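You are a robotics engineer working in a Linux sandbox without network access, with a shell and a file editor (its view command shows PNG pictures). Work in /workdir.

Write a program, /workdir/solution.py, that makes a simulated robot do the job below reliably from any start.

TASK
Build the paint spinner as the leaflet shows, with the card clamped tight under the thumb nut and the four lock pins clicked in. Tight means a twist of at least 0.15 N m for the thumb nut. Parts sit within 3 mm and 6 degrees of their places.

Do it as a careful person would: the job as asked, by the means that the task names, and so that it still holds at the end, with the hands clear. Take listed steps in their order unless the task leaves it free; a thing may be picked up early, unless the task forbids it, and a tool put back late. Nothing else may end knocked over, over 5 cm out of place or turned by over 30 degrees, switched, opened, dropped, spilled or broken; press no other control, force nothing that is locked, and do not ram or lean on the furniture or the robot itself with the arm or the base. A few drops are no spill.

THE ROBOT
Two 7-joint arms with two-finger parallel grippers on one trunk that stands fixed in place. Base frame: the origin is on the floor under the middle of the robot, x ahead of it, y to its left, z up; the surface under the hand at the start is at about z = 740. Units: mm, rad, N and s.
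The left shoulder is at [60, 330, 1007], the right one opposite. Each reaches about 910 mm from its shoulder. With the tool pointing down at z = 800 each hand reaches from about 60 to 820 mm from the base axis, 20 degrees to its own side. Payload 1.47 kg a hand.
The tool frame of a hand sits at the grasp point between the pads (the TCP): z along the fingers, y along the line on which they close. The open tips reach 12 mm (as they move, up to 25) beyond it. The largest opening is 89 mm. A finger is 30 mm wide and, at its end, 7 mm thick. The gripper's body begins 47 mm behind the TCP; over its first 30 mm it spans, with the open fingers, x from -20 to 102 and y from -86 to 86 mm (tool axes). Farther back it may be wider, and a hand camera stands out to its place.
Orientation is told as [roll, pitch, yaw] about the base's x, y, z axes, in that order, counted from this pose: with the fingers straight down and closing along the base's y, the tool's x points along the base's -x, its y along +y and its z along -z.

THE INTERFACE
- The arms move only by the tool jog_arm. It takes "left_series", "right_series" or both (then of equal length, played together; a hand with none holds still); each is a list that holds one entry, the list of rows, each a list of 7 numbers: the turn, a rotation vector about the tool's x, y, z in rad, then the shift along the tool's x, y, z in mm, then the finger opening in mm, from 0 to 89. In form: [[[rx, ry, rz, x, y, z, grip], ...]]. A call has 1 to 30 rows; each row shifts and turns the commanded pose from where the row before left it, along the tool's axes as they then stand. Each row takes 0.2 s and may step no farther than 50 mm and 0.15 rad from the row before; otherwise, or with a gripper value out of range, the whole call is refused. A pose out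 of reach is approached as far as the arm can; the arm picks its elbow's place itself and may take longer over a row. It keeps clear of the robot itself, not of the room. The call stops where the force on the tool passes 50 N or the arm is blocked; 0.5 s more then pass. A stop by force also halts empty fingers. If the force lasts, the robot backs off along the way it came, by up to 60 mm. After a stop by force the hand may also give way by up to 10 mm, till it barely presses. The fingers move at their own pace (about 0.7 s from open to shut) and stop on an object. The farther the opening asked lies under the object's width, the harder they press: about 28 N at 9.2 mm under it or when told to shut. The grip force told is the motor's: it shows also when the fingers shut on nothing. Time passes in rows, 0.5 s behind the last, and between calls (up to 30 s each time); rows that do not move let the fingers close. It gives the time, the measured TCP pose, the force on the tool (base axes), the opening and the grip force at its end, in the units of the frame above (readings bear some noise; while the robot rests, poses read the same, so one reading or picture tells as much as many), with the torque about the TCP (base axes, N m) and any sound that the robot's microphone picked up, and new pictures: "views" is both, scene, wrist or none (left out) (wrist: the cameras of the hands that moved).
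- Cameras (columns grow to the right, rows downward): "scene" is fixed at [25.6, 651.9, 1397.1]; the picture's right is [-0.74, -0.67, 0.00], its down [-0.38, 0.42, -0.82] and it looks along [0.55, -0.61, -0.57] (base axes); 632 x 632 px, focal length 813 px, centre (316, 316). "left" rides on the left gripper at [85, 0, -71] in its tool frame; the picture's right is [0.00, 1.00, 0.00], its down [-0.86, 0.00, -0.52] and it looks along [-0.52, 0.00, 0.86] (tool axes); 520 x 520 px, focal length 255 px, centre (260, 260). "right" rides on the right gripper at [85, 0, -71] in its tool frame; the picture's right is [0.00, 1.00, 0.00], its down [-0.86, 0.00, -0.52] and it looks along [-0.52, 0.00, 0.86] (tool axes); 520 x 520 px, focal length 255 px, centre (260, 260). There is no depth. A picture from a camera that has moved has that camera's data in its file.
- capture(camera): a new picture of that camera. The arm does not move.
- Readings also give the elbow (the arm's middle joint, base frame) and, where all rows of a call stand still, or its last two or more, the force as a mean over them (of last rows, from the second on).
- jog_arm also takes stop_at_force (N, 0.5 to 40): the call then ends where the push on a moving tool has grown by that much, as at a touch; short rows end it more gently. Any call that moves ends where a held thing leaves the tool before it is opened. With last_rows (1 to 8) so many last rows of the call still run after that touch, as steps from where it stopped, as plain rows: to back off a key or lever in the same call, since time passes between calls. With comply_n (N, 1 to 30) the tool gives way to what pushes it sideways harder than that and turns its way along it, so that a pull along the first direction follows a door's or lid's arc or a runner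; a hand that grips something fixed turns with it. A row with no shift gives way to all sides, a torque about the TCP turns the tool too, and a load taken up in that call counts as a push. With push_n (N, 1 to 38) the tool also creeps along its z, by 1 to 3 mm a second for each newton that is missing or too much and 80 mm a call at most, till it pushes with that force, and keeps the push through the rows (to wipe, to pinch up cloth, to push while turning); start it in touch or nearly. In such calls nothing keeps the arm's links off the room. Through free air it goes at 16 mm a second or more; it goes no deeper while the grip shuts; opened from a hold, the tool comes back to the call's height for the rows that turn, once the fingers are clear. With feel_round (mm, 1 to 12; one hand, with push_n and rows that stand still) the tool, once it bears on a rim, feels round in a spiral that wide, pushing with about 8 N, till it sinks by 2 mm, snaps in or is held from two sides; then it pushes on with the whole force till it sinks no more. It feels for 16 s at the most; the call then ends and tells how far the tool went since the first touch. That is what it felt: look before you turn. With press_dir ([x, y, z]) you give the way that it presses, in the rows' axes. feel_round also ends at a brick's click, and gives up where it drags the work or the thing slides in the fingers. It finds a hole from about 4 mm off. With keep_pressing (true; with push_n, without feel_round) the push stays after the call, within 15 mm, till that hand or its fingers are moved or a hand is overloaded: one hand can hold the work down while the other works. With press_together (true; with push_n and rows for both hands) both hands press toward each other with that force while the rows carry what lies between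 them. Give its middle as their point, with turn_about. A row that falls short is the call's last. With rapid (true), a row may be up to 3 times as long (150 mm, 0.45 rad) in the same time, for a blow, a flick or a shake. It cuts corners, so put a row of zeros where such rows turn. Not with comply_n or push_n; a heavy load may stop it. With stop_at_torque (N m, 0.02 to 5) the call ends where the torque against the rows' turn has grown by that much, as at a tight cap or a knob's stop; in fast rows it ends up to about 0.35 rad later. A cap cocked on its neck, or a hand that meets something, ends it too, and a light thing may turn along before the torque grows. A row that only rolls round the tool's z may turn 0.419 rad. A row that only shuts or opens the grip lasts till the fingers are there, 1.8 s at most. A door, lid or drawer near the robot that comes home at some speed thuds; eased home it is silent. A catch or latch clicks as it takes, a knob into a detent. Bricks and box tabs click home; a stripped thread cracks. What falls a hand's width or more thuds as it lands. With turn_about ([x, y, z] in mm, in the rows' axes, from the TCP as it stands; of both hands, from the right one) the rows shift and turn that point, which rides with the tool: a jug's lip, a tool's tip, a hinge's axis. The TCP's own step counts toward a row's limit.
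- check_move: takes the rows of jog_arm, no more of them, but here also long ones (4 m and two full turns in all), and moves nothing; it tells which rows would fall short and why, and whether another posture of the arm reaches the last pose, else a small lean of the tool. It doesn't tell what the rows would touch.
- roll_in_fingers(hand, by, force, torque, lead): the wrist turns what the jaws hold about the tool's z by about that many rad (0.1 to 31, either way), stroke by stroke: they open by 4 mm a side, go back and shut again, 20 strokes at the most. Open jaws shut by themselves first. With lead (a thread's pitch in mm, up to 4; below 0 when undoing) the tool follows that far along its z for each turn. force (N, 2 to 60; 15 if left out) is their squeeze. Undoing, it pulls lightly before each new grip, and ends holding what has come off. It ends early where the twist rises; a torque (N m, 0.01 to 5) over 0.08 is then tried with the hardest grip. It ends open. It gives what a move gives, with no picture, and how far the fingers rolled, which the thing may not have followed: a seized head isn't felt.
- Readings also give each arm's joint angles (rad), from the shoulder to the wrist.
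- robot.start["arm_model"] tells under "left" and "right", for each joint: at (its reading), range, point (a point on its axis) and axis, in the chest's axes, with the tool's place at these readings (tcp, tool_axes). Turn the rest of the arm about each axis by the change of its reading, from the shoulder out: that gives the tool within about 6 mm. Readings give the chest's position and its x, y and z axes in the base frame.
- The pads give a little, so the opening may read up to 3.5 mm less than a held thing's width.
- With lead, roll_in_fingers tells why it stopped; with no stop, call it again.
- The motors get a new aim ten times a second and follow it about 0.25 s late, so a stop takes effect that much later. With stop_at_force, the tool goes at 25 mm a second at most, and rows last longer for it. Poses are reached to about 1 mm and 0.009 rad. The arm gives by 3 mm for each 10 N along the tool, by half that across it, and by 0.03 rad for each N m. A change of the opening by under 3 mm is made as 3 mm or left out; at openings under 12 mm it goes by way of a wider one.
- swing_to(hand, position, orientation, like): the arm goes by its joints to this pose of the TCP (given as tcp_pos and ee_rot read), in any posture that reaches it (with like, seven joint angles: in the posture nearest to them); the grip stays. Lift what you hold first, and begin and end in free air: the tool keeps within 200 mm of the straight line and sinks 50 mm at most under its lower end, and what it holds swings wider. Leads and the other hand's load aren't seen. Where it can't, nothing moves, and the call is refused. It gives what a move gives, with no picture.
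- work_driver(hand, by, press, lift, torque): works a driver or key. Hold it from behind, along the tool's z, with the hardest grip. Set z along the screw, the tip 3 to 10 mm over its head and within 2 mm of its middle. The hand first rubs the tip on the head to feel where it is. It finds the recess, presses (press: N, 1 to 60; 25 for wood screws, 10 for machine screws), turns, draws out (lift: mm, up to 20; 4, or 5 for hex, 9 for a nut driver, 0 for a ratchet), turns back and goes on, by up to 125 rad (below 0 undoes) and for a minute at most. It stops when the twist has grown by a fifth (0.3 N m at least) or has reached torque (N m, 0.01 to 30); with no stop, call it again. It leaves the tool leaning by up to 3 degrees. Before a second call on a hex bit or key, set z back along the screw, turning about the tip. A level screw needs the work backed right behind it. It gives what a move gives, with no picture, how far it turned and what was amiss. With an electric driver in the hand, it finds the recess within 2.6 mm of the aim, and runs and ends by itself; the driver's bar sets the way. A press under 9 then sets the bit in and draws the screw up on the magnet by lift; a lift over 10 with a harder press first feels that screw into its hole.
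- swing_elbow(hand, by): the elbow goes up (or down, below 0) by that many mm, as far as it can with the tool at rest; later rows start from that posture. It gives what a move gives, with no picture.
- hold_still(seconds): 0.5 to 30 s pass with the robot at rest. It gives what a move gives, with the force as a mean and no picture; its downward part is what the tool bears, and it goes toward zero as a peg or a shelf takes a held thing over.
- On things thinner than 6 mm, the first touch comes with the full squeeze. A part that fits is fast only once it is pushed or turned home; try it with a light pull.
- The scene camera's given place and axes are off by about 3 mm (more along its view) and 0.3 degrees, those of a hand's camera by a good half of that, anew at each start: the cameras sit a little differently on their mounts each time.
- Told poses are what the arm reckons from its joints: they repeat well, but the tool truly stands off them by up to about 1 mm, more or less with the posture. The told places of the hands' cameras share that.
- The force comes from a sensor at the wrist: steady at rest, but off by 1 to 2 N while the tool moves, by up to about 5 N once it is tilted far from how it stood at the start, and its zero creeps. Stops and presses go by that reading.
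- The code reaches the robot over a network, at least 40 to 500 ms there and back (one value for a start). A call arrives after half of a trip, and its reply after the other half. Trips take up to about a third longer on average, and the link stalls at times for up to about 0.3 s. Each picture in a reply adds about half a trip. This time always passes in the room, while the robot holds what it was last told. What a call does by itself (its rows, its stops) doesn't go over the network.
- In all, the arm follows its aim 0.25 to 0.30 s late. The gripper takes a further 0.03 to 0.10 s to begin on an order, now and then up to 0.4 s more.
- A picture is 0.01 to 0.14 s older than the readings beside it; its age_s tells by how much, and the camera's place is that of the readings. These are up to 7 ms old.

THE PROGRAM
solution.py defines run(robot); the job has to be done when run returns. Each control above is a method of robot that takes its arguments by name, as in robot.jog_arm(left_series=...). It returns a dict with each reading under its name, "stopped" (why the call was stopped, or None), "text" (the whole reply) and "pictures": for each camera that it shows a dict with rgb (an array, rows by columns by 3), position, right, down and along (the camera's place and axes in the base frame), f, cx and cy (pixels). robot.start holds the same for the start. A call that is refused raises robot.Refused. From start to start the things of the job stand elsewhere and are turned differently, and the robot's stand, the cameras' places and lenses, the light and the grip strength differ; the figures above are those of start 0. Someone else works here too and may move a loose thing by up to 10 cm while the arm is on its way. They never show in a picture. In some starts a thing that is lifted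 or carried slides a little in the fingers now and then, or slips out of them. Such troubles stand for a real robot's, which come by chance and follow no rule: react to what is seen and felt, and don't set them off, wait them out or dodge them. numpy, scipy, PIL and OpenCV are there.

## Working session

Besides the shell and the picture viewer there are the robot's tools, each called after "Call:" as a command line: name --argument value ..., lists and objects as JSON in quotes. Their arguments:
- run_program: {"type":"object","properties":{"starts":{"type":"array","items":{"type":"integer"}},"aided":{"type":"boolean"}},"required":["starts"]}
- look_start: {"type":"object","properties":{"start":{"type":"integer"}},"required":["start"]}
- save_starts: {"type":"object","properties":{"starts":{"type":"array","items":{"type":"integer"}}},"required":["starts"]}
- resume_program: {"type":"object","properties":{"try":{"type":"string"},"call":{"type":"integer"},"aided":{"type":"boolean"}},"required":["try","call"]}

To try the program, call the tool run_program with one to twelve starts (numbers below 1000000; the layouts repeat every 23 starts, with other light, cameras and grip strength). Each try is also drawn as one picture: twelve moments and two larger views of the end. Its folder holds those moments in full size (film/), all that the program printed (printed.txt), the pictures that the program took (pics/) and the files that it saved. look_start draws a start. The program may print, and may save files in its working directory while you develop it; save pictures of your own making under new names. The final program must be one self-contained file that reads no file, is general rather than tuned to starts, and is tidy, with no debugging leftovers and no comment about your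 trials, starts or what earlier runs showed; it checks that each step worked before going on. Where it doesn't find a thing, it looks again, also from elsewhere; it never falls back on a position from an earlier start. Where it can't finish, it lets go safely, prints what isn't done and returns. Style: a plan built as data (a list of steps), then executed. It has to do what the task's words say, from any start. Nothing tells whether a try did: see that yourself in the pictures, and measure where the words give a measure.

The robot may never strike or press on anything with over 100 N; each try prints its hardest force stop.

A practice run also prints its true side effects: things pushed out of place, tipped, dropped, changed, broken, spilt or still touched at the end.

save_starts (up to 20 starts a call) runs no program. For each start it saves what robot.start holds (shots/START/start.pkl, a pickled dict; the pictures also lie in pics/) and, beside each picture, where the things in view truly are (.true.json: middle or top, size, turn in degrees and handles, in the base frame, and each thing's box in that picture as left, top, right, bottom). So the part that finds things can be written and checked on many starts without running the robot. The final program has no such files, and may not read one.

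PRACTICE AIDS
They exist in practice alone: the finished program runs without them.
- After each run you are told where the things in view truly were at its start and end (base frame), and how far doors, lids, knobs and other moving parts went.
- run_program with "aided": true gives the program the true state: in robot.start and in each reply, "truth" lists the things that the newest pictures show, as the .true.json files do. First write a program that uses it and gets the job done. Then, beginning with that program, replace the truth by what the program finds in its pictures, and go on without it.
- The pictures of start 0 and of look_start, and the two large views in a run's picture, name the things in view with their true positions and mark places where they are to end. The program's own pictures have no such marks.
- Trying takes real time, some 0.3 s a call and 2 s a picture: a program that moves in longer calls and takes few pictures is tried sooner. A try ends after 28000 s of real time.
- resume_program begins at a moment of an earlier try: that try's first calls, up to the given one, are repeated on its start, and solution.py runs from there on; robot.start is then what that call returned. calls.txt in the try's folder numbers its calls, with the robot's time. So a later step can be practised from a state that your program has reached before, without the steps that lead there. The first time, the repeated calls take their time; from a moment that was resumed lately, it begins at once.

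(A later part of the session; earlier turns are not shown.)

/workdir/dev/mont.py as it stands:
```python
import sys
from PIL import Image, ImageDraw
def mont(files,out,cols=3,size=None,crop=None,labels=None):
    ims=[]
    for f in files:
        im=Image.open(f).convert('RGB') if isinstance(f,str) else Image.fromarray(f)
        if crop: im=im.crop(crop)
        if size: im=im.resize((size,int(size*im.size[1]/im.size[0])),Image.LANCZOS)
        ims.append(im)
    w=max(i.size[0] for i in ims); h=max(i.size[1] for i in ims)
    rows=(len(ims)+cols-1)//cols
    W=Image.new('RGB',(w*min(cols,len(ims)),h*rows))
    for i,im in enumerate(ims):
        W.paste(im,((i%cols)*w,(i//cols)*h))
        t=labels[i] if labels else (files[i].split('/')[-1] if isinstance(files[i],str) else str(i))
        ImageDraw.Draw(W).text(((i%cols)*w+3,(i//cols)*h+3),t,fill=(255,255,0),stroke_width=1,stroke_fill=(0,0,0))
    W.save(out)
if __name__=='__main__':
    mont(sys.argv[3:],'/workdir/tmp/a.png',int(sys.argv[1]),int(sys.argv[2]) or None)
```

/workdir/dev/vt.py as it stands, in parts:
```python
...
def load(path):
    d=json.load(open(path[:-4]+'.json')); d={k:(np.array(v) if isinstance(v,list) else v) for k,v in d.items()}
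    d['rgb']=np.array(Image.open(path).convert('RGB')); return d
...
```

View /workdir/tmp/a.png

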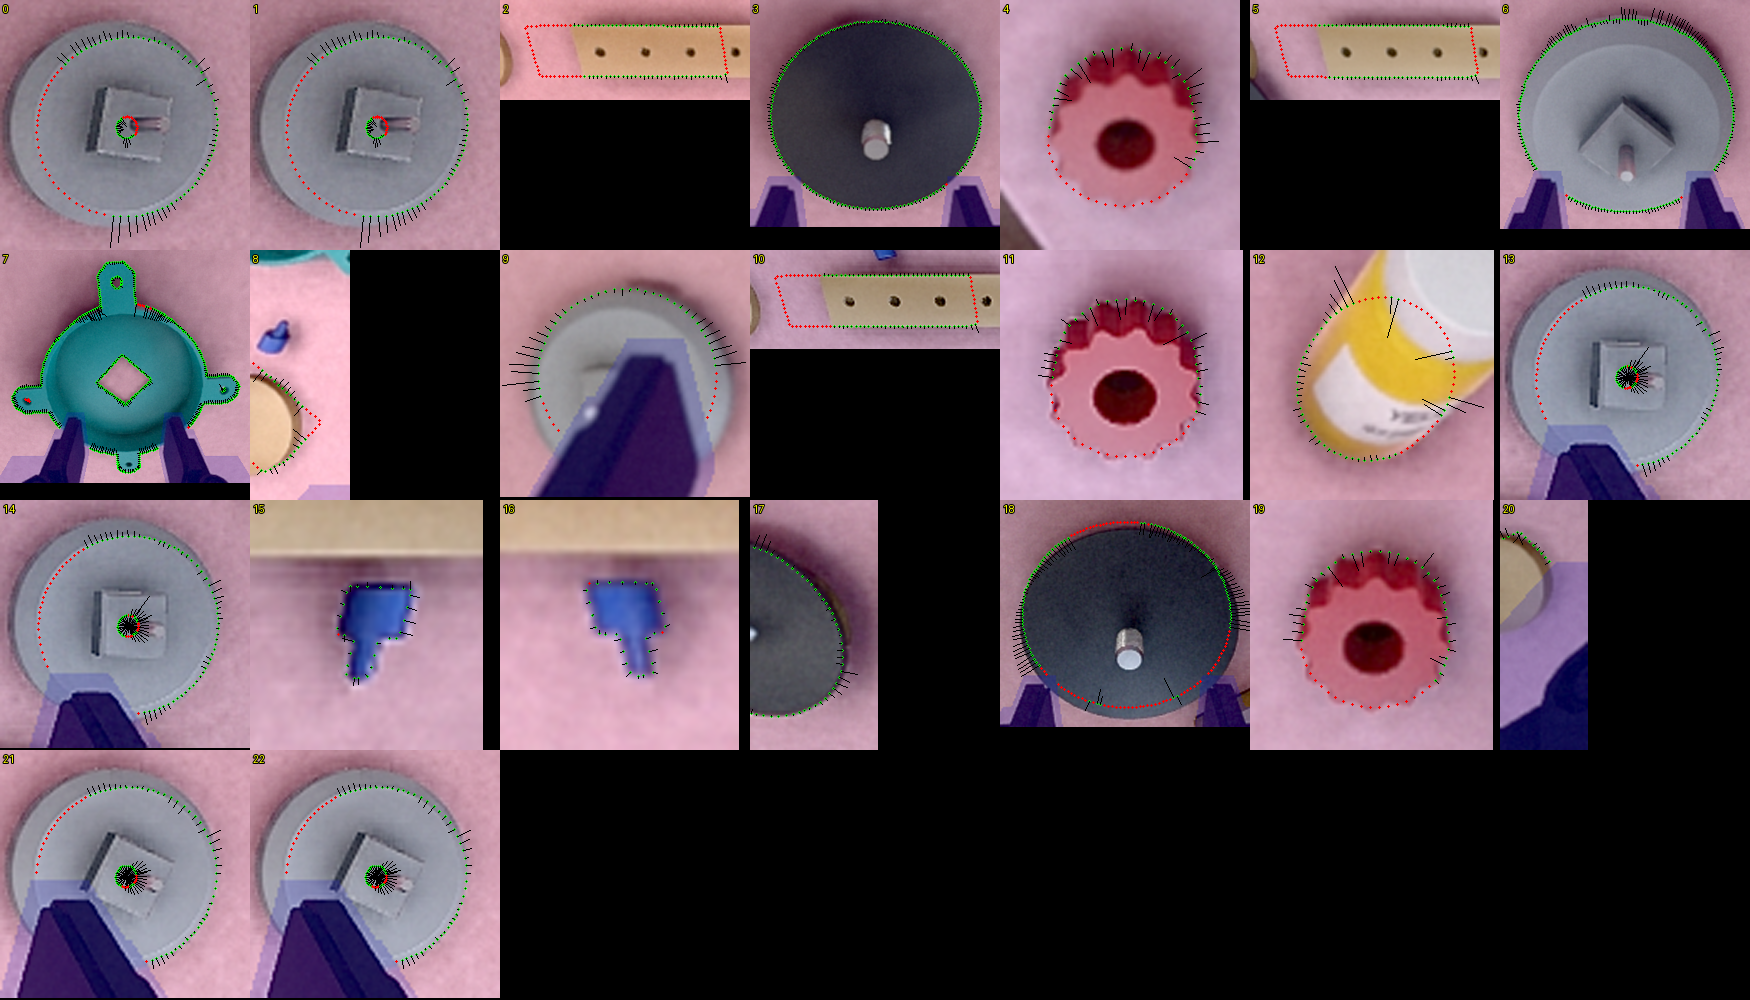

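```bash
cd /workdir/dev && cat > t_v.py <<'EOF'
from ds import *
from mont import mont
out=[];lab=[]
for run,tags in (('007_start0',('bearing pre','bearing held','bearing hover','bearing done','platter hover','tub high')),('009_start0',('in',)),('008_start0',('pre','hover','done')),('010_start0',('nut hover','nut down'))):
    for t,c,r in pickle.load(open(f'../runs/{run}/log.pkl','rb')):
        if t in tags and c!='scene' and (t,c) not in (('pre','left'),('hover','right')): out.append(r['pictures'][c]['rgb'][60:440,70:450]); lab.append(t+c)
mont(out,'/workdir/tmp/a.png',4,labels=lab)
EOF
python3 t_v.py
```

```text
(no output)
```

View /workdir/tmp/a.png

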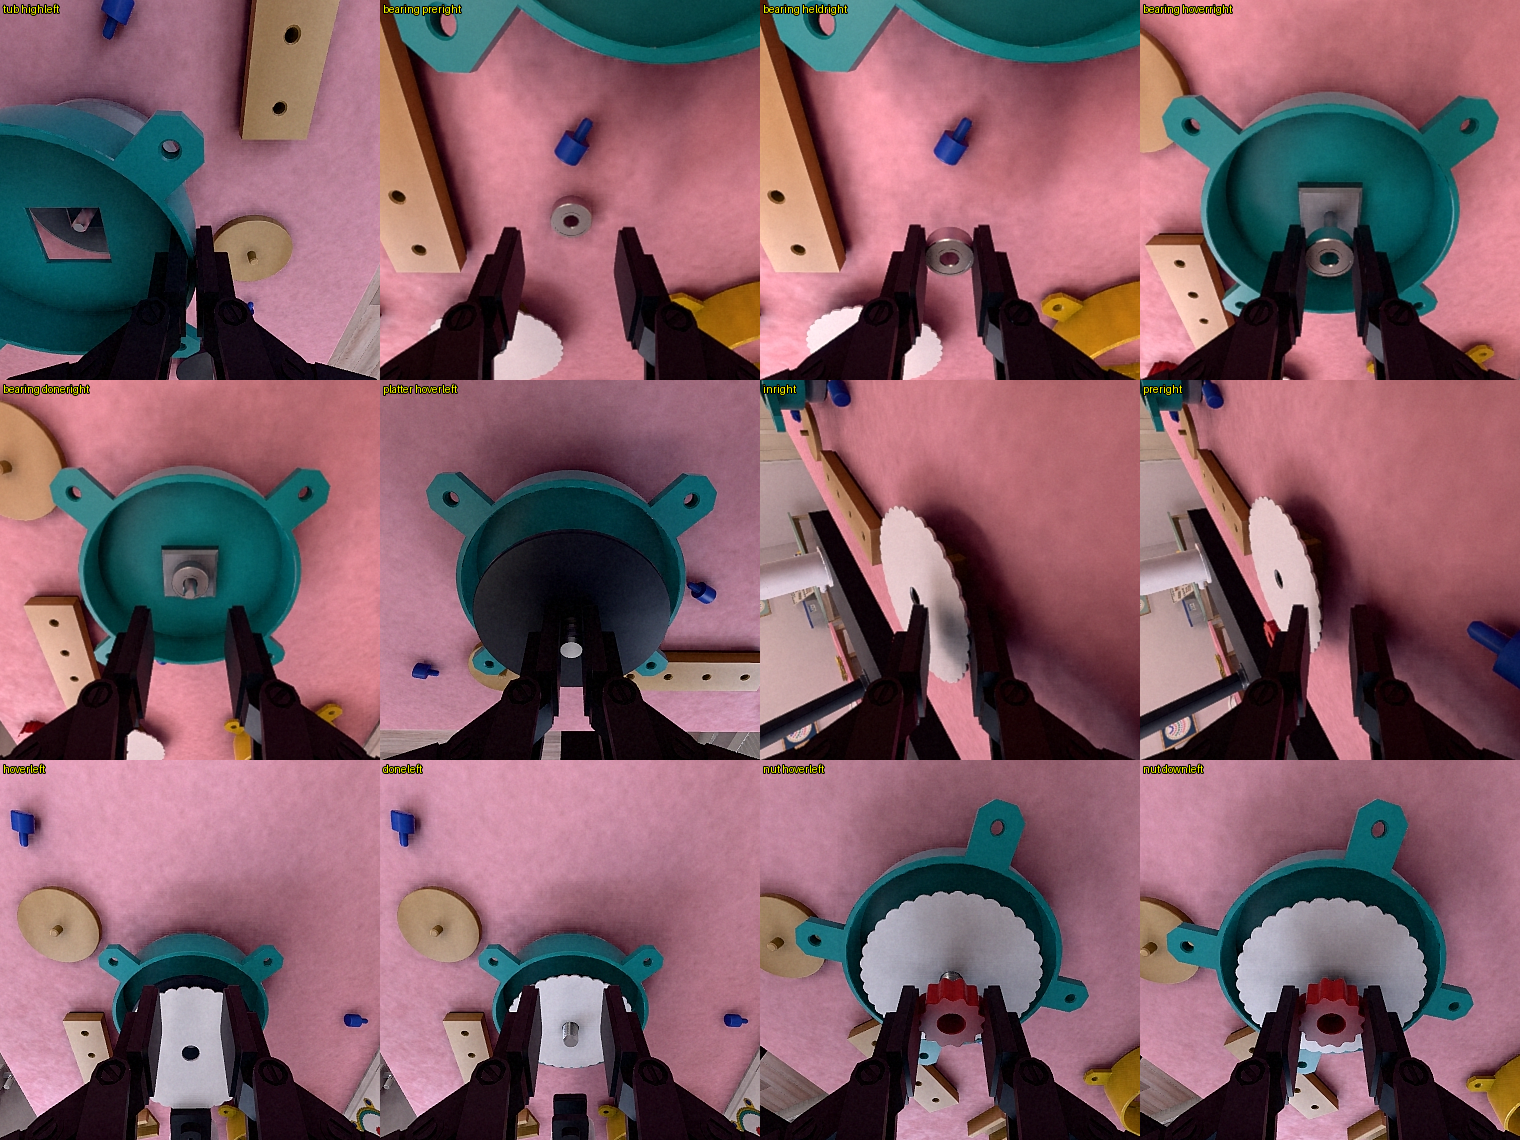

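```bash
cd /workdir; ls; ls dev; cat dev/p1_motion.py dev/p2_hand.py
```

```text
dev
pics
runs
shots
solution.py
start0
tmp
ba.py
ds.py
e1.py
e10.py
e11.py
e12.py
e13.py
e14.py
e2.py
e3.py
e4.py
e5.py
e6.py
e7.py
e8.py
e9.py
lib0.py
mk.sh
model0.py
mont.py
p1_motion.py
p2_hand.py
p3_shapes.py
p4_vision.py
showlog.py
t_ba1.py
t_ba2.py
t_cal.py
t_cam.py
t_cam2.py
t_col.py
t_dist.py
t_fing.py
t_fing2.py
t_kin.py
t_sur.py
t_v.py
vt.py
x_rig.py
import copy
import math

import cv2
import numpy as np
from scipy.spatial.transform import Rotation

rad = math.radians
UP = np.array([0.0, 0.0, 1.0])
FINGERS_DOWN = np.diag([-1.0, 1.0, -1.0])
SIDES = ("left", "right")


class Trouble(Exception):
    """A step did not work."""


# ---------------------------------------------------------------- geometry

def vec(*values):
    return np.array(values, float)


def length(v):
    return float(np.linalg.norm(v))


def unit(v):
    return np.asarray(v, float) / max(length(v), 1e-9)


def heading(angle):
    return vec(math.cos(angle), math.sin(angle), 0.0)


def bearing_of(v):
    return math.atan2(v[1], v[0])


def wrap(angle, period=2 * math.pi):
    return (angle + period / 2) % period - period / 2


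def turn(rotvec):
    return cv2.Rodrigues(np.asarray(rotvec, float))[0]


def rotvec_of(matrix):
    return Rotation.from_matrix(matrix).as_rotvec()


def spin(angle):
    return turn(UP * angle)


def turn_between(a, b):
    """The smallest turn that takes direction a to direction b."""
    axis = np.cross(unit(a), unit(b))
    return turn(unit(axis) * math.atan2(length(axis), float(unit(a) @ unit(b))))


def tool_axes(camera_side, lean=0.0, lean_to=None):
    """Fingers down with the camera toward camera_side, then leant to point toward lean_to."""
    toward = heading(camera_side if lean_to is None else lean_to)
    return turn(np.cross(toward, UP) * lean) @ spin(camera_side + math.pi) @ FINGERS_DOWN


def tip_reach(opening):
    """How far the fingertips stand beyond the TCP."""
    return math.sqrt(55.0 ** 2 - (opening / 2 - 9.5) ** 2) - 30.0


class Chain:
    """The kinematics of one arm."""

    def __init__(self, model, chest, chest_axes):
        axes = np.array(chest_axes, float)
        self.zero = np.array(model["at"], float)
        self.low, self.high = np.array(model["range"], float).T
        self.points = np.array(model["point"], float) @ axes + chest
        self.axes = np.array([unit(a) for a in model["axis"]]) @ axes
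        self.tcp = np.array(model["tcp"], float) @ axes + chest
        u, _, vt = np.linalg.svd((np.array(model["tool_axes"], float) @ axes).T)
        self.tool = u @ vt
        self.shoulder = self.points[0]

    def forward(self, q):
        rot, shift = np.eye(3), np.zeros(3)
        points, axes = np.empty((7, 3)), np.empty((7, 3))
        for i in range(7):
            points[i], axes[i] = rot @ self.points[i] + shift, rot @ self.axes[i]
            rot = turn(axes[i] * (q[i] - self.zero[i])) @ rot
            shift = points[i] - rot @ self.points[i]
        return rot @ self.tcp + shift, rot @ self.tool, points, axes

    def solve(self, q, p, rot, rounds=12, tidy=0.0):
        """Joint angles near q for a pose, and by how many mm they miss it."""
        q = np.array(q, float)
        for _ in range(rounds):
            at, axes_now, points, axes = self.forward(q)
            error = np.r_[(p - at) / 300, cv2.Rodrigues(rot @ axes_now.T)[0].ravel()]
            if length(error) < 1e-3 and not tidy:
                break
            jac = np.vstack([np.cross(axes, at - points).T / 300, axes.T])
            inverse = jac.T @ np.linalg.inv(jac @ jac.T + 1e-3 * np.eye(6))
            step = inverse @ error
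            if tidy:
                wish = np.zeros(7)
                wish[2] = -tidy * q[2]
                step += wish - inverse @ (jac @ wish)
            q = q + step * min(1.0, 0.5 / max(np.abs(step).max(), 1e-9))
            q[:6] = np.clip(q[:6], self.low[:6], self.high[:6])
        return q, 300 * length(error)

    def posture(self, p, rot):
        """The elbow-up joint angles for a pose, and by how many mm they miss it."""
        side = np.sign(self.axes[0][2])
        wrist = p - 200 * rot[:, 2] - self.shoulder
        q = vec(side * bearing_of(wrist), 0.5, 0.0, 1.6, 0.0, 1.0, 0.0)
        at, start = self.forward(q)[:2]
        lean = turn_between(start[:, 2], rot[:, 2])
        roll = rotvec_of((lean @ start).T @ rot)[2]
        q[6] += roll * np.sign(self.axes[6] @ self.tool[:, 2])
        q, miss = self.solve(q, p, rot, rounds=25, tidy=0.3)
        q[6] = wrap(q[6])
        return q, miss


# ---------------------------------------------------------------- moving a hand

class Hand:
    """One arm with its gripper: keeps the commanded pose and turns poses into rows."""

    def __init__(self, rig, side):
        self.rig, self.side = rig, side
        start = rig.reading
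        self.chain = Chain(start["arm_model"][side], np.array(start["chest position"]),
                           start["chest axes"])
        self.grip = 89.0
        self.take_over()

    def read(self, name):
        return np.array(self.rig.reading[f"{self.side}_{name}"], float)

    @property
    def p(self):
        return self.read("tcp_pos")

    @property
    def rot(self):
        return Rotation.from_euler("xyz", self.read("ee_rot")).as_matrix() @ FINGERS_DOWN

    @property
    def joints(self):
        return self.read("joint angles")

    @property
    def opening(self):
        return float(self.read("grip_width"))

    @property
    def force(self):
        return self.read("force")

    def take_over(self):
        self.aim, self.aim_rot = self.p, self.rot

    def route(self, stops, pace, swing=0.13):
        """Poses for rows through the stops, rolling the way round that the last joint allows."""
        poses, p0, rot0, q = [], self.aim, self.aim_rot, self.joints
        for p1, rot1 in stops:
            lean = rotvec_of(turn_between(rot0[:, 2], rot1[:, 2]))
            short = rotvec_of((turn(lean) @ rot0).T @ rot1)[2]
            best = None
            for roll in (short, short - math.copysign(2 * math.pi, short)):
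                count = max(1, math.ceil(max(length(p1 - p0) / pace,
                                             math.hypot(length(lean), roll) / swing)))
                leg = [(p0 + (p1 - p0) * t, turn(lean * t) @ rot0 @ spin(roll * t))
                       for t in np.arange(1, count + 1) / count]
                end, over = q, 0.0
                for pose in leg[len(leg) - 1::-3][::-1]:
                    end = self.chain.solve(end, *pose, rounds=5)[0]
                    over = max(over, abs(end[6]) - self.chain.high[6])
                if best is None or over < best[0]:
                    best = over, leg, end
                if over < 0.02 or abs(short) < 0.2:
                    break
            poses += best[1]
            p0, rot0, q = p1, rot1, best[2]
        return poses

    def rows_for(self, poses, grips=None):
        rows, p0, rot0 = [], self.aim, self.aim_rot
        for i, (p1, rot1) in enumerate(poses):
            grip = self.grip if grips is None else grips[i]
            rows.append([float(v) for v in (*rotvec_of(rot0.T @ rot1), *(rot0.T @ (p1 - p0)), grip)])
            p0, rot0 = p1, rot1
        return rows

    def jog(self, rows, **options):
        return self.rig.call("jog_arm", **{self.side + "_series": [rows]}, **options)

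    def play(self, poses, grips=None, **options):
        """Runs through the poses; tells why it stopped, if it did."""
        for first in range(0, len(poses), 30):
            part = poses[first:first + 30]
            reply = self.jog(self.rows_for(part, grips and grips[first:first + 30]), **options)
            self.aim, self.aim_rot = part[-1]
            if grips:
                self.grip = grips[first + len(part) - 1]
            astray = (length(self.p - self.aim) > 8 or
                      length(rotvec_of(self.rot.T @ self.aim_rot)) > 0.04)
            if reply["stopped"] or astray or "push_n" in options or "comply_n" in options:
                self.take_over()
            if reply["stopped"]:
                return reply["stopped"]
        return None

    def move(self, p, rot=None, pace=35.0, **options):
        rot = self.aim_rot if rot is None else rot
        return self.play(self.route([(np.array(p, float), rot)], pace), **options)

    def shift(self, step, pace=20.0, **options):
        return self.move(self.aim + step, pace=pace, **options)

    def settle(self, p, rot, within=0.4, tries=6):
        """Brings the measured pose onto the wanted one by small corrections."""
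        self.move(p, rot, pace=15.0)
        for _ in range(tries):
            miss, twist = p - self.p, rotvec_of(rot @ self.rot.T)
            if length(miss[:2]) < within and abs(miss[2]) < 2 * within and length(twist) < 0.005:
                return
            self.move(self.aim + 0.7 * miss, turn(0.7 * twist) @ self.aim_rot)

        self.grip = float(opening)
        self.jog([[0.0] * 6 + [self.grip]])
        return self.opening

    def rest(self, seconds=0.5):
        self.rig.call("hold_still", seconds=seconds)
        return self.force
```

```bash
cd /workdir; cat dev/p3_shapes.py dev/p4_vision.py
```

```text
# ---------------------------------------------------------------- shapes

def circle(radius, count=36, x=0.0):
    angles = 2 * math.pi * np.arange(count) / count
    radius = radius * 3 / (2 + math.cos(math.pi / count) ** 2)
    return np.c_[x + radius * np.cos(angles), radius * np.sin(angles)]


def oblong(x0, x1, y0, y1):
    return np.array([[x1, y1], [x0, y1], [x0, y0], [x1, y0]], float)


def prism(outline, z0, z1):
    """The corners of a convex solid."""
    return np.vstack([np.c_[outline, np.full(len(outline), z)] for z in (z0, z1)])


def box(x0, x1, y0, y1, z0, z1):
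    return prism(oblong(x0, x1, y0, y1), z0, z1)


def ring(outer, inner, z0, z1):
    """A plate with a hole, as convex solids."""
    return [prism(np.array([outer[i - 1], outer[i], inner[i], inner[i - 1]]), z0, z1)
            for i in range(len(outer))]


def square(half, count):
    points = circle(1.0, count)
    return half * points / np.abs(points).max(axis=1, keepdims=True)


def lugs(z0, z1):
    half = np.array([[91.3, 0], [91.3, 4.9], [85.7, 11], [81, 11], [64, 11], [64, 4.9]], float)
    outer = np.vstack([half, [[64, 0]], half[:0:-1] * (1, -1)])
    lug = ring(outer, circle(3.25, 12, HOLE_RADIUS), z0, z1)
    return [solid @ spin(rad(angle)).T for angle in (45, 135, 225, 315) for solid in lug]


def fingertips(opening):
    """The ends of both fingers in the tool frame, as the hand's camera sees them."""
    end, gap = tip_reach(opening) - 1.1, opening / 2 + 0.2

    def plate(half, top, corner, y0, y1):
        edge = [(half, end - 26), (half, top - corner), (half - 0.3 * corner, top - 0.3 * corner),
                (half - corner, top)]
        return np.array([(s * x, y, z) for x, z in edge for s in (1, -1) for y in (y0, y1)])

    finger = [plate(15.2, end, 2.5, gap + 1.8, gap + 7.1), plate(14.7, end - 0.9, 2.9, gap, gap + 1.8),
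              box(-8, 8.6, gap + 3, gap + 13, end - 26, end - 9.7)]
    return [solid * (1, s, 1) for solid in finger for s in (1, -1)]


def gripper_boxes(opening):
    """The gripper with its camera and wrist in the tool frame, as x, y and z ranges."""
    end, gap = tip_reach(opening), opening / 2
    finger = [(-15, 15, gap, gap + 7, end - 42, end),
              (-8, 8, gap, gap + 13, end - 42, end - 7),
              (-18, 18, gap, gap + 22, end - 54, end - 36),
              (-18, 18, 8, gap + 36, -50, end - 52),
              (-20, 20, 8, 52 + 0.4 * opening, -80, end - 60)]
    boxes = finger + [(x0, x1, -y1, -y0, z0, z1) for x0, x1, y0, y1, z0, z1 in finger]
    return np.array(boxes + [(-30, 30, -50, 50, -85, -47), (-38, 38, -54, 54, -150, -70),
                             (-58, 0, -17, 17, -125, -82), (30, 80, -10, 10, -140, -85),
                             (72, 112, -17, 17, -102, -64), (-48, 48, -48, 48, -260, -140)], float)


class Shape:
    """Convex solids of one colour; period is the turn after which they look the same."""

    def __init__(self, colour, solids, period=None):
        self.colour, self.period = colour, period
        self.corners = np.vstack(solids)
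        cuts = np.cumsum([0] + [len(solid) for solid in solids])
        self.solids = [slice(a, b) for a, b in zip(cuts, cuts[1:])]
        self.height = self.corners[:, 2].max()
        self.radius = np.hypot(*self.corners[:, :2].T).max()


TABLE = 740.0
HOLE_RADIUS = 80.9
QUARTER = math.pi / 2
PIN = [prism(circle(6.55, 16), -10.7, 0.6),
       np.vstack([prism(circle(2.45, 12), 0.6, 9.2), prism(circle(1.8, 12), 9.2, 10.6)])]
SHAPES = {
    "leaflet": Shape("pale", [np.vstack([box(-96, -94, -210, 210, 0, 1),
                                         box(38, 40, -210, 210, 264, 265)])], 2 * math.pi),
    "tub": Shape("teal", ring(circle(66.05, 48), circle(63, 48), 0, 30) + lugs(24, 30) +
                 ring(circle(65, 24), square(19, 24), 0, 4.5), QUARTER),
    "collar": Shape("yellow", ring(circle(66.2, 48), circle(62.8, 48), 5.5, 38.7) + lugs(5.5, 9.3) +
                    ring(circle(63, 48), circle(59.6, 48), 0, 7), QUARTER),
    "card": Shape("white", ring(circle(51.5), circle(6.3), 0, 1.2)),
    "base": Shape("pale", [np.vstack([prism(circle(59.6), 13, 13.2), prism(circle(50.3), 14, 22)]),
                           prism(circle(18, 12), 22, 34)]),
    "platter": Shape("black", [prism(circle(49.6), 14.6, 16.6)]),
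    "pin holder": Shape("wood", [box(-72.3, 72.3, -19.5, 19.5, 0, 16)], math.pi),
    "platter rest": Shape("wood", [prism(circle(34.6), 0, 8.2), prism(circle(3, 8), 8, 18)]),
    "card rest": Shape("wood", [box(-24, 24, -30, 30, 0, 18)], math.pi),
    "nut": Shape("red", [prism(circle(15.8, 24), 0.5, 14.5)]),
    "pin": Shape("blue", [solid @ turn(vec(0, QUARTER, 0)).T + 7 * UP for solid in PIN], 2 * math.pi),
    "bearing": Shape("pale", ring(circle(11.7, 24), circle(4.3, 24), 9.5, 10)),
}


class Thing:
    """A shape at a pose; p is the middle of its foot."""

    def __init__(self, kind, p, rot=None, shape=None):
        self.kind, self.shape = kind, shape or SHAPES[kind]
        self.p = np.array(p, float)
        self.rot = np.eye(3) if rot is None else rot
        self.quality = 0.0

    @property
    def yaw(self):
        return bearing_of(self.rot[:, 0])

    def at(self, p, rot=None):
        return Thing(self.kind, p, self.rot if rot is None else rot, self.shape)

    def corners(self):
        return self.shape.corners @ self.rot.T + self.p


def gripper_at(p, rot, opening, own=False):
    """A gripper as a thing that hides others; its own camera sees only the fingers."""
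    boxes = gripper_boxes(opening)[:10 if own else None]
    return Thing("gripper", p, rot, Shape("dark", [box(*ranges) for ranges in boxes]))


# ---------------------------------------------------------------- seeing

def colour_masks(rgb):
    """Sorts the pixels by their colour relative to the table top's."""
    smooth = cv2.GaussianBlur(rgb, (0, 0), 0.7) + 8
    r, g, b = smooth[:430:2, ::2].reshape(-1, 3).T
    pink = (r > 1.24 * g) & (r < 1.9 * g) & (b > 1.02 * g) & (b < r) & (r > 80)
    table = (np.median(np.c_[r, g, b][pink], axis=0) if pink.sum() > 300
             else vec(187, 133, 156))
    red, light, blue = np.moveaxis(np.log(smooth / table), 2, 0)
    red, blue = red - light, blue - light
    neutral = (red > -0.7) & (red < -0.18) & (blue > -0.25) & (blue < 0.25)
    return {
        "table": (np.abs(red - 0.04) < 0.2) & (np.abs(blue) < 0.16) & (light > -1.2),
        "teal": (red < -0.75) & (blue < 0.25) & (blue > -0.45),
        "yellow": (blue < -0.72) & (red > -0.5) & (red < 0.35),
        "wood": (blue < -0.22) & (blue > -1.1) & (red > -0.32) & (red < 0.4),
        "blue": (blue > 0.3) & (blue - red > 0.65),
        "red": (red > 0.42) & (red - blue > 0.42),
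        "pale": neutral & (light > -0.75),
        "white": neutral & (light > -0.3),
        "black": (red < -0.1) & (red > -0.7) & (np.abs(blue - 0.1) < 0.33) & (light < -0.6),
        "dark": light < -0.9,
    }


class View:
    """One picture with its camera's place; hidden marks what grippers cover."""

    def __init__(self, picture, eye, axes):
        self.rgb = np.asarray(picture["rgb"], np.float32)
        self.f, self.centre = picture["f"], vec(picture["cx"], picture["cy"]) - 0.5
        self.eye, self.axes = eye, axes
        self.masks = colour_masks(self.rgb)
        self.hidden = np.zeros(self.rgb.shape[:2], bool)

    def pixels(self, points):
        local = (points - self.eye) @ self.axes.T
        return self.centre + self.f * local[..., :2] / np.maximum(local[..., 2:], 8.0)

    def depth(self, points):
        return (points - self.eye) @ self.axes[2]

    def on_level(self, pixels, z):
        """Where the rays through the pixels meet a level plane."""
        rays = ((pixels - self.centre) / self.f) @ self.axes[:2] + self.axes[2]
        return self.eye + rays * (z - self.eye[2]) / np.minimum(rays[..., 2:], -0.02)

    def draw(self, things, grow=0, scale=1):
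        mask = np.zeros(np.multiply(self.hidden.shape, scale), np.uint8)
        for thing in things:
            corners = thing.corners()
            ahead = self.depth(corners) > 8
            pixels = np.round(16 * ((self.pixels(corners) + 0.5) * scale - 0.5)).astype(np.int32)
            for solid in thing.shape.solids:
                if ahead[solid].sum() > 2:
                    cv2.fillConvexPoly(mask, cv2.convexHull(pixels[solid][ahead[solid]]), 1, shift=4)
        if grow:
            mask = cv2.dilate(mask, np.ones((2 * grow + 1,) * 2, np.uint8))
        return mask > 0

    def behind(self, things, grow=2):
        """The same view with these things counted as hiding what lies behind them."""
        view = copy.copy(self)
        view.hidden = self.hidden | self.draw(things, grow)
        return view

    @staticmethod
    def sample(image, pixels, outside=0.0):
        grid = pixels.astype(np.float32)
        return cv2.remap(image.astype(np.float32, copy=False), grid[..., 0], grid[..., 1],
                         cv2.INTER_LINEAR, borderValue=outside)

    def outline(self, thing):
        """Points on the thing's visible silhouette, with its outward normals in the picture."""
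        corners = thing.corners()
        pixels = self.pixels(corners).astype(np.float32)
        starts, ends = [], []
        for solid in thing.shape.solids:
            hull = solid.start + cv2.convexHull(pixels[solid], returnPoints=False).ravel()
            starts += [*hull]
            ends += [*hull[1:], hull[0]]
        sides = pixels[ends] - pixels[starts]
        sizes = np.linalg.norm(sides, axis=1) + 1e-6
        counts = np.clip(np.round(sizes / 2.5), sizes > 0.7, 60).astype(int)
        side = np.repeat(np.arange(len(sizes)), counts)
        share = (np.arange(len(side)) - (np.cumsum(counts) - counts)[side] + 0.5) / counts[side]
        points = corners[starts][side] + share[:, None] * (corners[ends] - corners[starts])[side]
        normals = (sides[:, ::-1] * (1, -1) / sizes[:, None])[side]
        if not len(points):
            return points, normals
        at = self.pixels(points)
        covered = self.sample(self.draw([thing], scale=3), 3 * (at + 0.8 * normals)[None] + 1, 1.0)
        keep = (covered[0] < 0.3) & (self.sample(self.hidden, at[None], 1.0)[0] < 0.3)
        return points[keep], normals[keep]

    def edges(self, points, normals, colour, reach):
        """How many pixels along each normal the colour really ends; NaN where it doesn't."""
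        steps = np.arange(-reach - 3, reach + 4)
        at = self.pixels(points)
        line = at[:, None] + steps[None, :, None] * normals[:, None]
        inside = self.sample(self.masks[colour], line)
        blocked = self.sample(self.hidden, line, 1.0) > 0.3
        count = len(steps) - 5
        drop = sum(inside[:, i:i + count] - inside[:, 5 - i:5 - i + count] for i in range(3)) / 3
        drop[blocked[:, :count] | blocked[:, 5:]] = 0
        offsets = steps[:count] + 2.5
        best = np.argmax(np.where(drop > 0.55, drop - 0.4 * np.abs(offsets) / reach, -1), axis=1)
        found = drop[np.arange(len(at)), best] > 0.55
        shift = offsets[best]
        fine = np.arange(-2.5, 2.6, 0.5)
        for _ in range(2):
            line = at[:, None] + (shift[:, None] + fine)[..., None] * normals[:, None]
            shades = self.sample(self.rgb, line)
            inner, outer = shades[:, :2].mean(axis=1), shades[:, -2:].mean(axis=1)
            contrast = inner - outer
            share = (((shades[:, 1:-1] - outer[:, None]) * contrast[:, None]).sum(axis=2) /
                     ((contrast ** 2).sum(axis=1)[:, None] + 30))
            shift = shift + np.clip(4.5 * (np.clip(share, -0.1, 1.1).mean(axis=1) - 0.5), -1, 1)
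        return np.where(found, shift, np.nan)


ON_LEVEL = (30, 30, 0, 0, 0, 0.5)


def fit(views, guess, freedom=ON_LEVEL, reaches=(6, 4, 2, 2)):
    """Moves a thing till its silhouette lies on its colour's edges in the views.

    freedom tells how far it may be off: along x, y, z in mm and about them in rad.
    """
    thing, moved = guess.at(guess.p), np.zeros(6)
    freedom = np.array(freedom, float)
    if not guess.shape.period:
        freedom[5] = 0
    for reach in reaches:
        rows, misses, expected = [], [], 0
        for view in views:
            points, normals = view.outline(thing)
            if not len(points):
                continue
            expected += len(points)
            miss = view.edges(points, normals, thing.shape.colour, reach)
            slope = np.stack([((view.pixels(points + 0.1 * axis) - view.pixels(points)) *
                               normals).sum(axis=1) / 0.1 for axis in np.eye(3)], axis=1)
            rows.append(np.c_[slope, np.cross(points - thing.p, slope)][~np.isnan(miss)])
            misses.append(miss[~np.isnan(miss)])
        if sum(map(len, misses)) < 6:
            return guess.at(guess.p)
        rows, misses = np.vstack(rows) * freedom, np.concatenate(misses)
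        step = np.zeros(6)
        for width in np.geomspace(reach / 2, reach / 6, 4):
            weight = 1 / (1 + ((misses - rows @ step) / width) ** 2)
            step = np.linalg.solve(rows.T @ (rows * weight[:, None]) + 2 * np.eye(6),
                                   rows.T @ (misses * weight) - 2 * moved)
        moved += step
        thing = thing.at(thing.p + (step * freedom)[:3], turn((step * freedom)[3:]) @ thing.rot)
        thing.quality = float((np.abs(misses - rows @ step) < 1.0).sum()) / max(expected, 16)
    return thing


def slide_onto(view, guess, reach):
    """The level shift and the yaw at which the silhouette covers most of its colour."""
    own, table = view.masks[guess.shape.colour], view.masks["table"]
    votes = np.where(view.hidden, -0.1, 1.25 * own - 0.75 * table - 0.25).astype(np.float32)
    votes = cv2.copyMakeBorder(votes, *[reach] * 4, cv2.BORDER_CONSTANT, value=-0.1)
    period = guess.shape.period
    best, most = guess, -np.inf
    for yaw in np.arange(0, period, rad(20 if guess.shape.radius < 20 else 10)) if period else [0]:
        thing = guess.at(guess.p, spin(yaw))
        mask = view.draw([thing]).astype(np.uint8)
        x, y, w, h = cv2.boundingRect(mask)
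        if w == 0:
            continue
        scores = cv2.matchTemplate(votes[y:y + h + 2 * reach, x:x + w + 2 * reach],
                                   mask[y:y + h, x:x + w].astype(np.float32), cv2.TM_CCORR)
        _, score, _, where = cv2.minMaxLoc(scores)
        if score > most:
            middle = thing.p + UP * thing.shape.height / 2
            there = view.on_level(view.pixels(middle) + where - reach, middle[2])
            best, most = thing.at(thing.p + there - middle), score
    return best


def shown(view, thing):
    """Which part of the thing's silhouette has its colour; none if the table shows through it."""
    mask = cv2.erode(view.draw([thing]).astype(np.uint8), np.ones((2, 2), np.uint8)) > 0
    seen = mask & ~view.hidden
    if (seen & view.masks["table"]).sum() >= 0.3 * seen.sum():
        return 0.0
    pixels = view.pixels(thing.corners())
    framed = np.mean(((pixels > 0) & (pixels < len(mask))).all(axis=1))
    return framed * (seen & view.masks[thing.shape.colour]).sum() / mask.sum()


def search(view, kind, level, where, others=()):
    """The things of a kind that stand at that level, best first; where(points) says where to look."""
    shape = SHAPES[kind]
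    middle = level + shape.height / 2
    free = view.masks[shape.colour] & ~view.hidden & ~view.draw(others, grow=1)
    free = cv2.morphologyEx(free.astype(np.uint8), cv2.MORPH_OPEN, np.ones((3, 3), np.uint8))
    found = []
    for _ in range(10):
        count, labels, stats, centres = cv2.connectedComponentsWithStats(free)
        places = view.on_level(centres, middle)
        sizes = stats[:, cv2.CC_STAT_AREA] * where(places)
        blob = 1 + int(np.argmax(np.r_[sizes[1:], 0.5]))
        if blob == count:
            break
        guess = Thing(kind, vec(*places[blob, :2], level))
        drawn = view.draw([guess]).sum()
        if 0.08 * drawn < sizes[blob] < 8 * drawn:
            reach = int(4 + 0.8 * shape.radius * view.f / view.depth(guess.p))
            if shape.radius > 20:
                guess = slide_onto(view, guess, reach)
            thing = fit([view], slide_onto(view, guess, min(reach, 20)), reaches=(4, 3, 2, 2))
            part = shown(view, thing)
            if thing.quality > 0.4 and part > 0.3 and where(thing.p):
                thing.quality *= part
                found.append(thing)
                before = free.sum()
                free[view.draw([thing], grow=2)] = 0
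                if free.sum() < before - 0.2 * sizes[blob]:
                    continue
        free[labels == blob] = 0
    return sorted(found, key=lambda thing: -thing.quality)


def table_extent(views):
    """The least and the greatest x and y of the table top, as far as the views show it."""
    xs, ys = np.arange(150.0, 1150, 5), np.arange(-900.0, 900, 5)
    grid = np.dstack([*np.meshgrid(xs, ys), np.full((len(ys), len(xs)), TABLE)])
    seen, pink = np.zeros((2, *grid.shape[:2]))
    for view in views:
        pixels = view.pixels(grid)
        clear = (view.sample(view.hidden, pixels, 1.0) < 0.1) & (view.depth(grid) > 50)
        seen += clear
        pink += clear * view.sample(view.masks["table"], pixels)
    top = cv2.morphologyEx((pink > 0.6 * seen).astype(np.uint8), cv2.MORPH_OPEN, np.ones((5, 5)))
    along, across = xs[top.sum(axis=0) > 70], ys[top.sum(axis=1) > 40]
    if not len(along) or not len(across):
        raise Trouble("the table is not to be seen")
    return vec(along[0], across[0]), vec(along[-1], across[-1])


def find_leaflet(views, where):
    """The leaflet, from the front edge of the largest pale patch on the table."""
    best = None
    for view in views:
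        rows, columns = np.indices(view.hidden.shape)
        places = view.on_level(np.dstack([columns, rows]), TABLE)
        pale = (view.masks["pale"] & ~view.hidden & where(places)).astype(np.uint8)
        pale = cv2.morphologyEx(pale, cv2.MORPH_CLOSE, np.ones((3, 3), np.uint8))
        count, labels = cv2.connectedComponents(cv2.erode(pale, np.ones((5, 5), np.uint8)))
        for patch in (places[labels == label] for label in range(1, count)):
            front = patch[patch[:, 0] < patch[:, 0].min() + 45]
            if np.ptp(front[:, 1]) < 150:
                continue
            for y in (front[:, 1].min() + 210, front[:, 1].max() - 210):
                thing = fit(views, Thing("leaflet", vec(front[:, 0].min() + 100, y, TABLE)),
                            (60, 60, 0, 0, 0, 0.1), (24, 16, 8, 4, 3))
                if best is None or thing.quality > best.quality:
                    best = thing
    return best if best and best.quality > 0.15 else None
```

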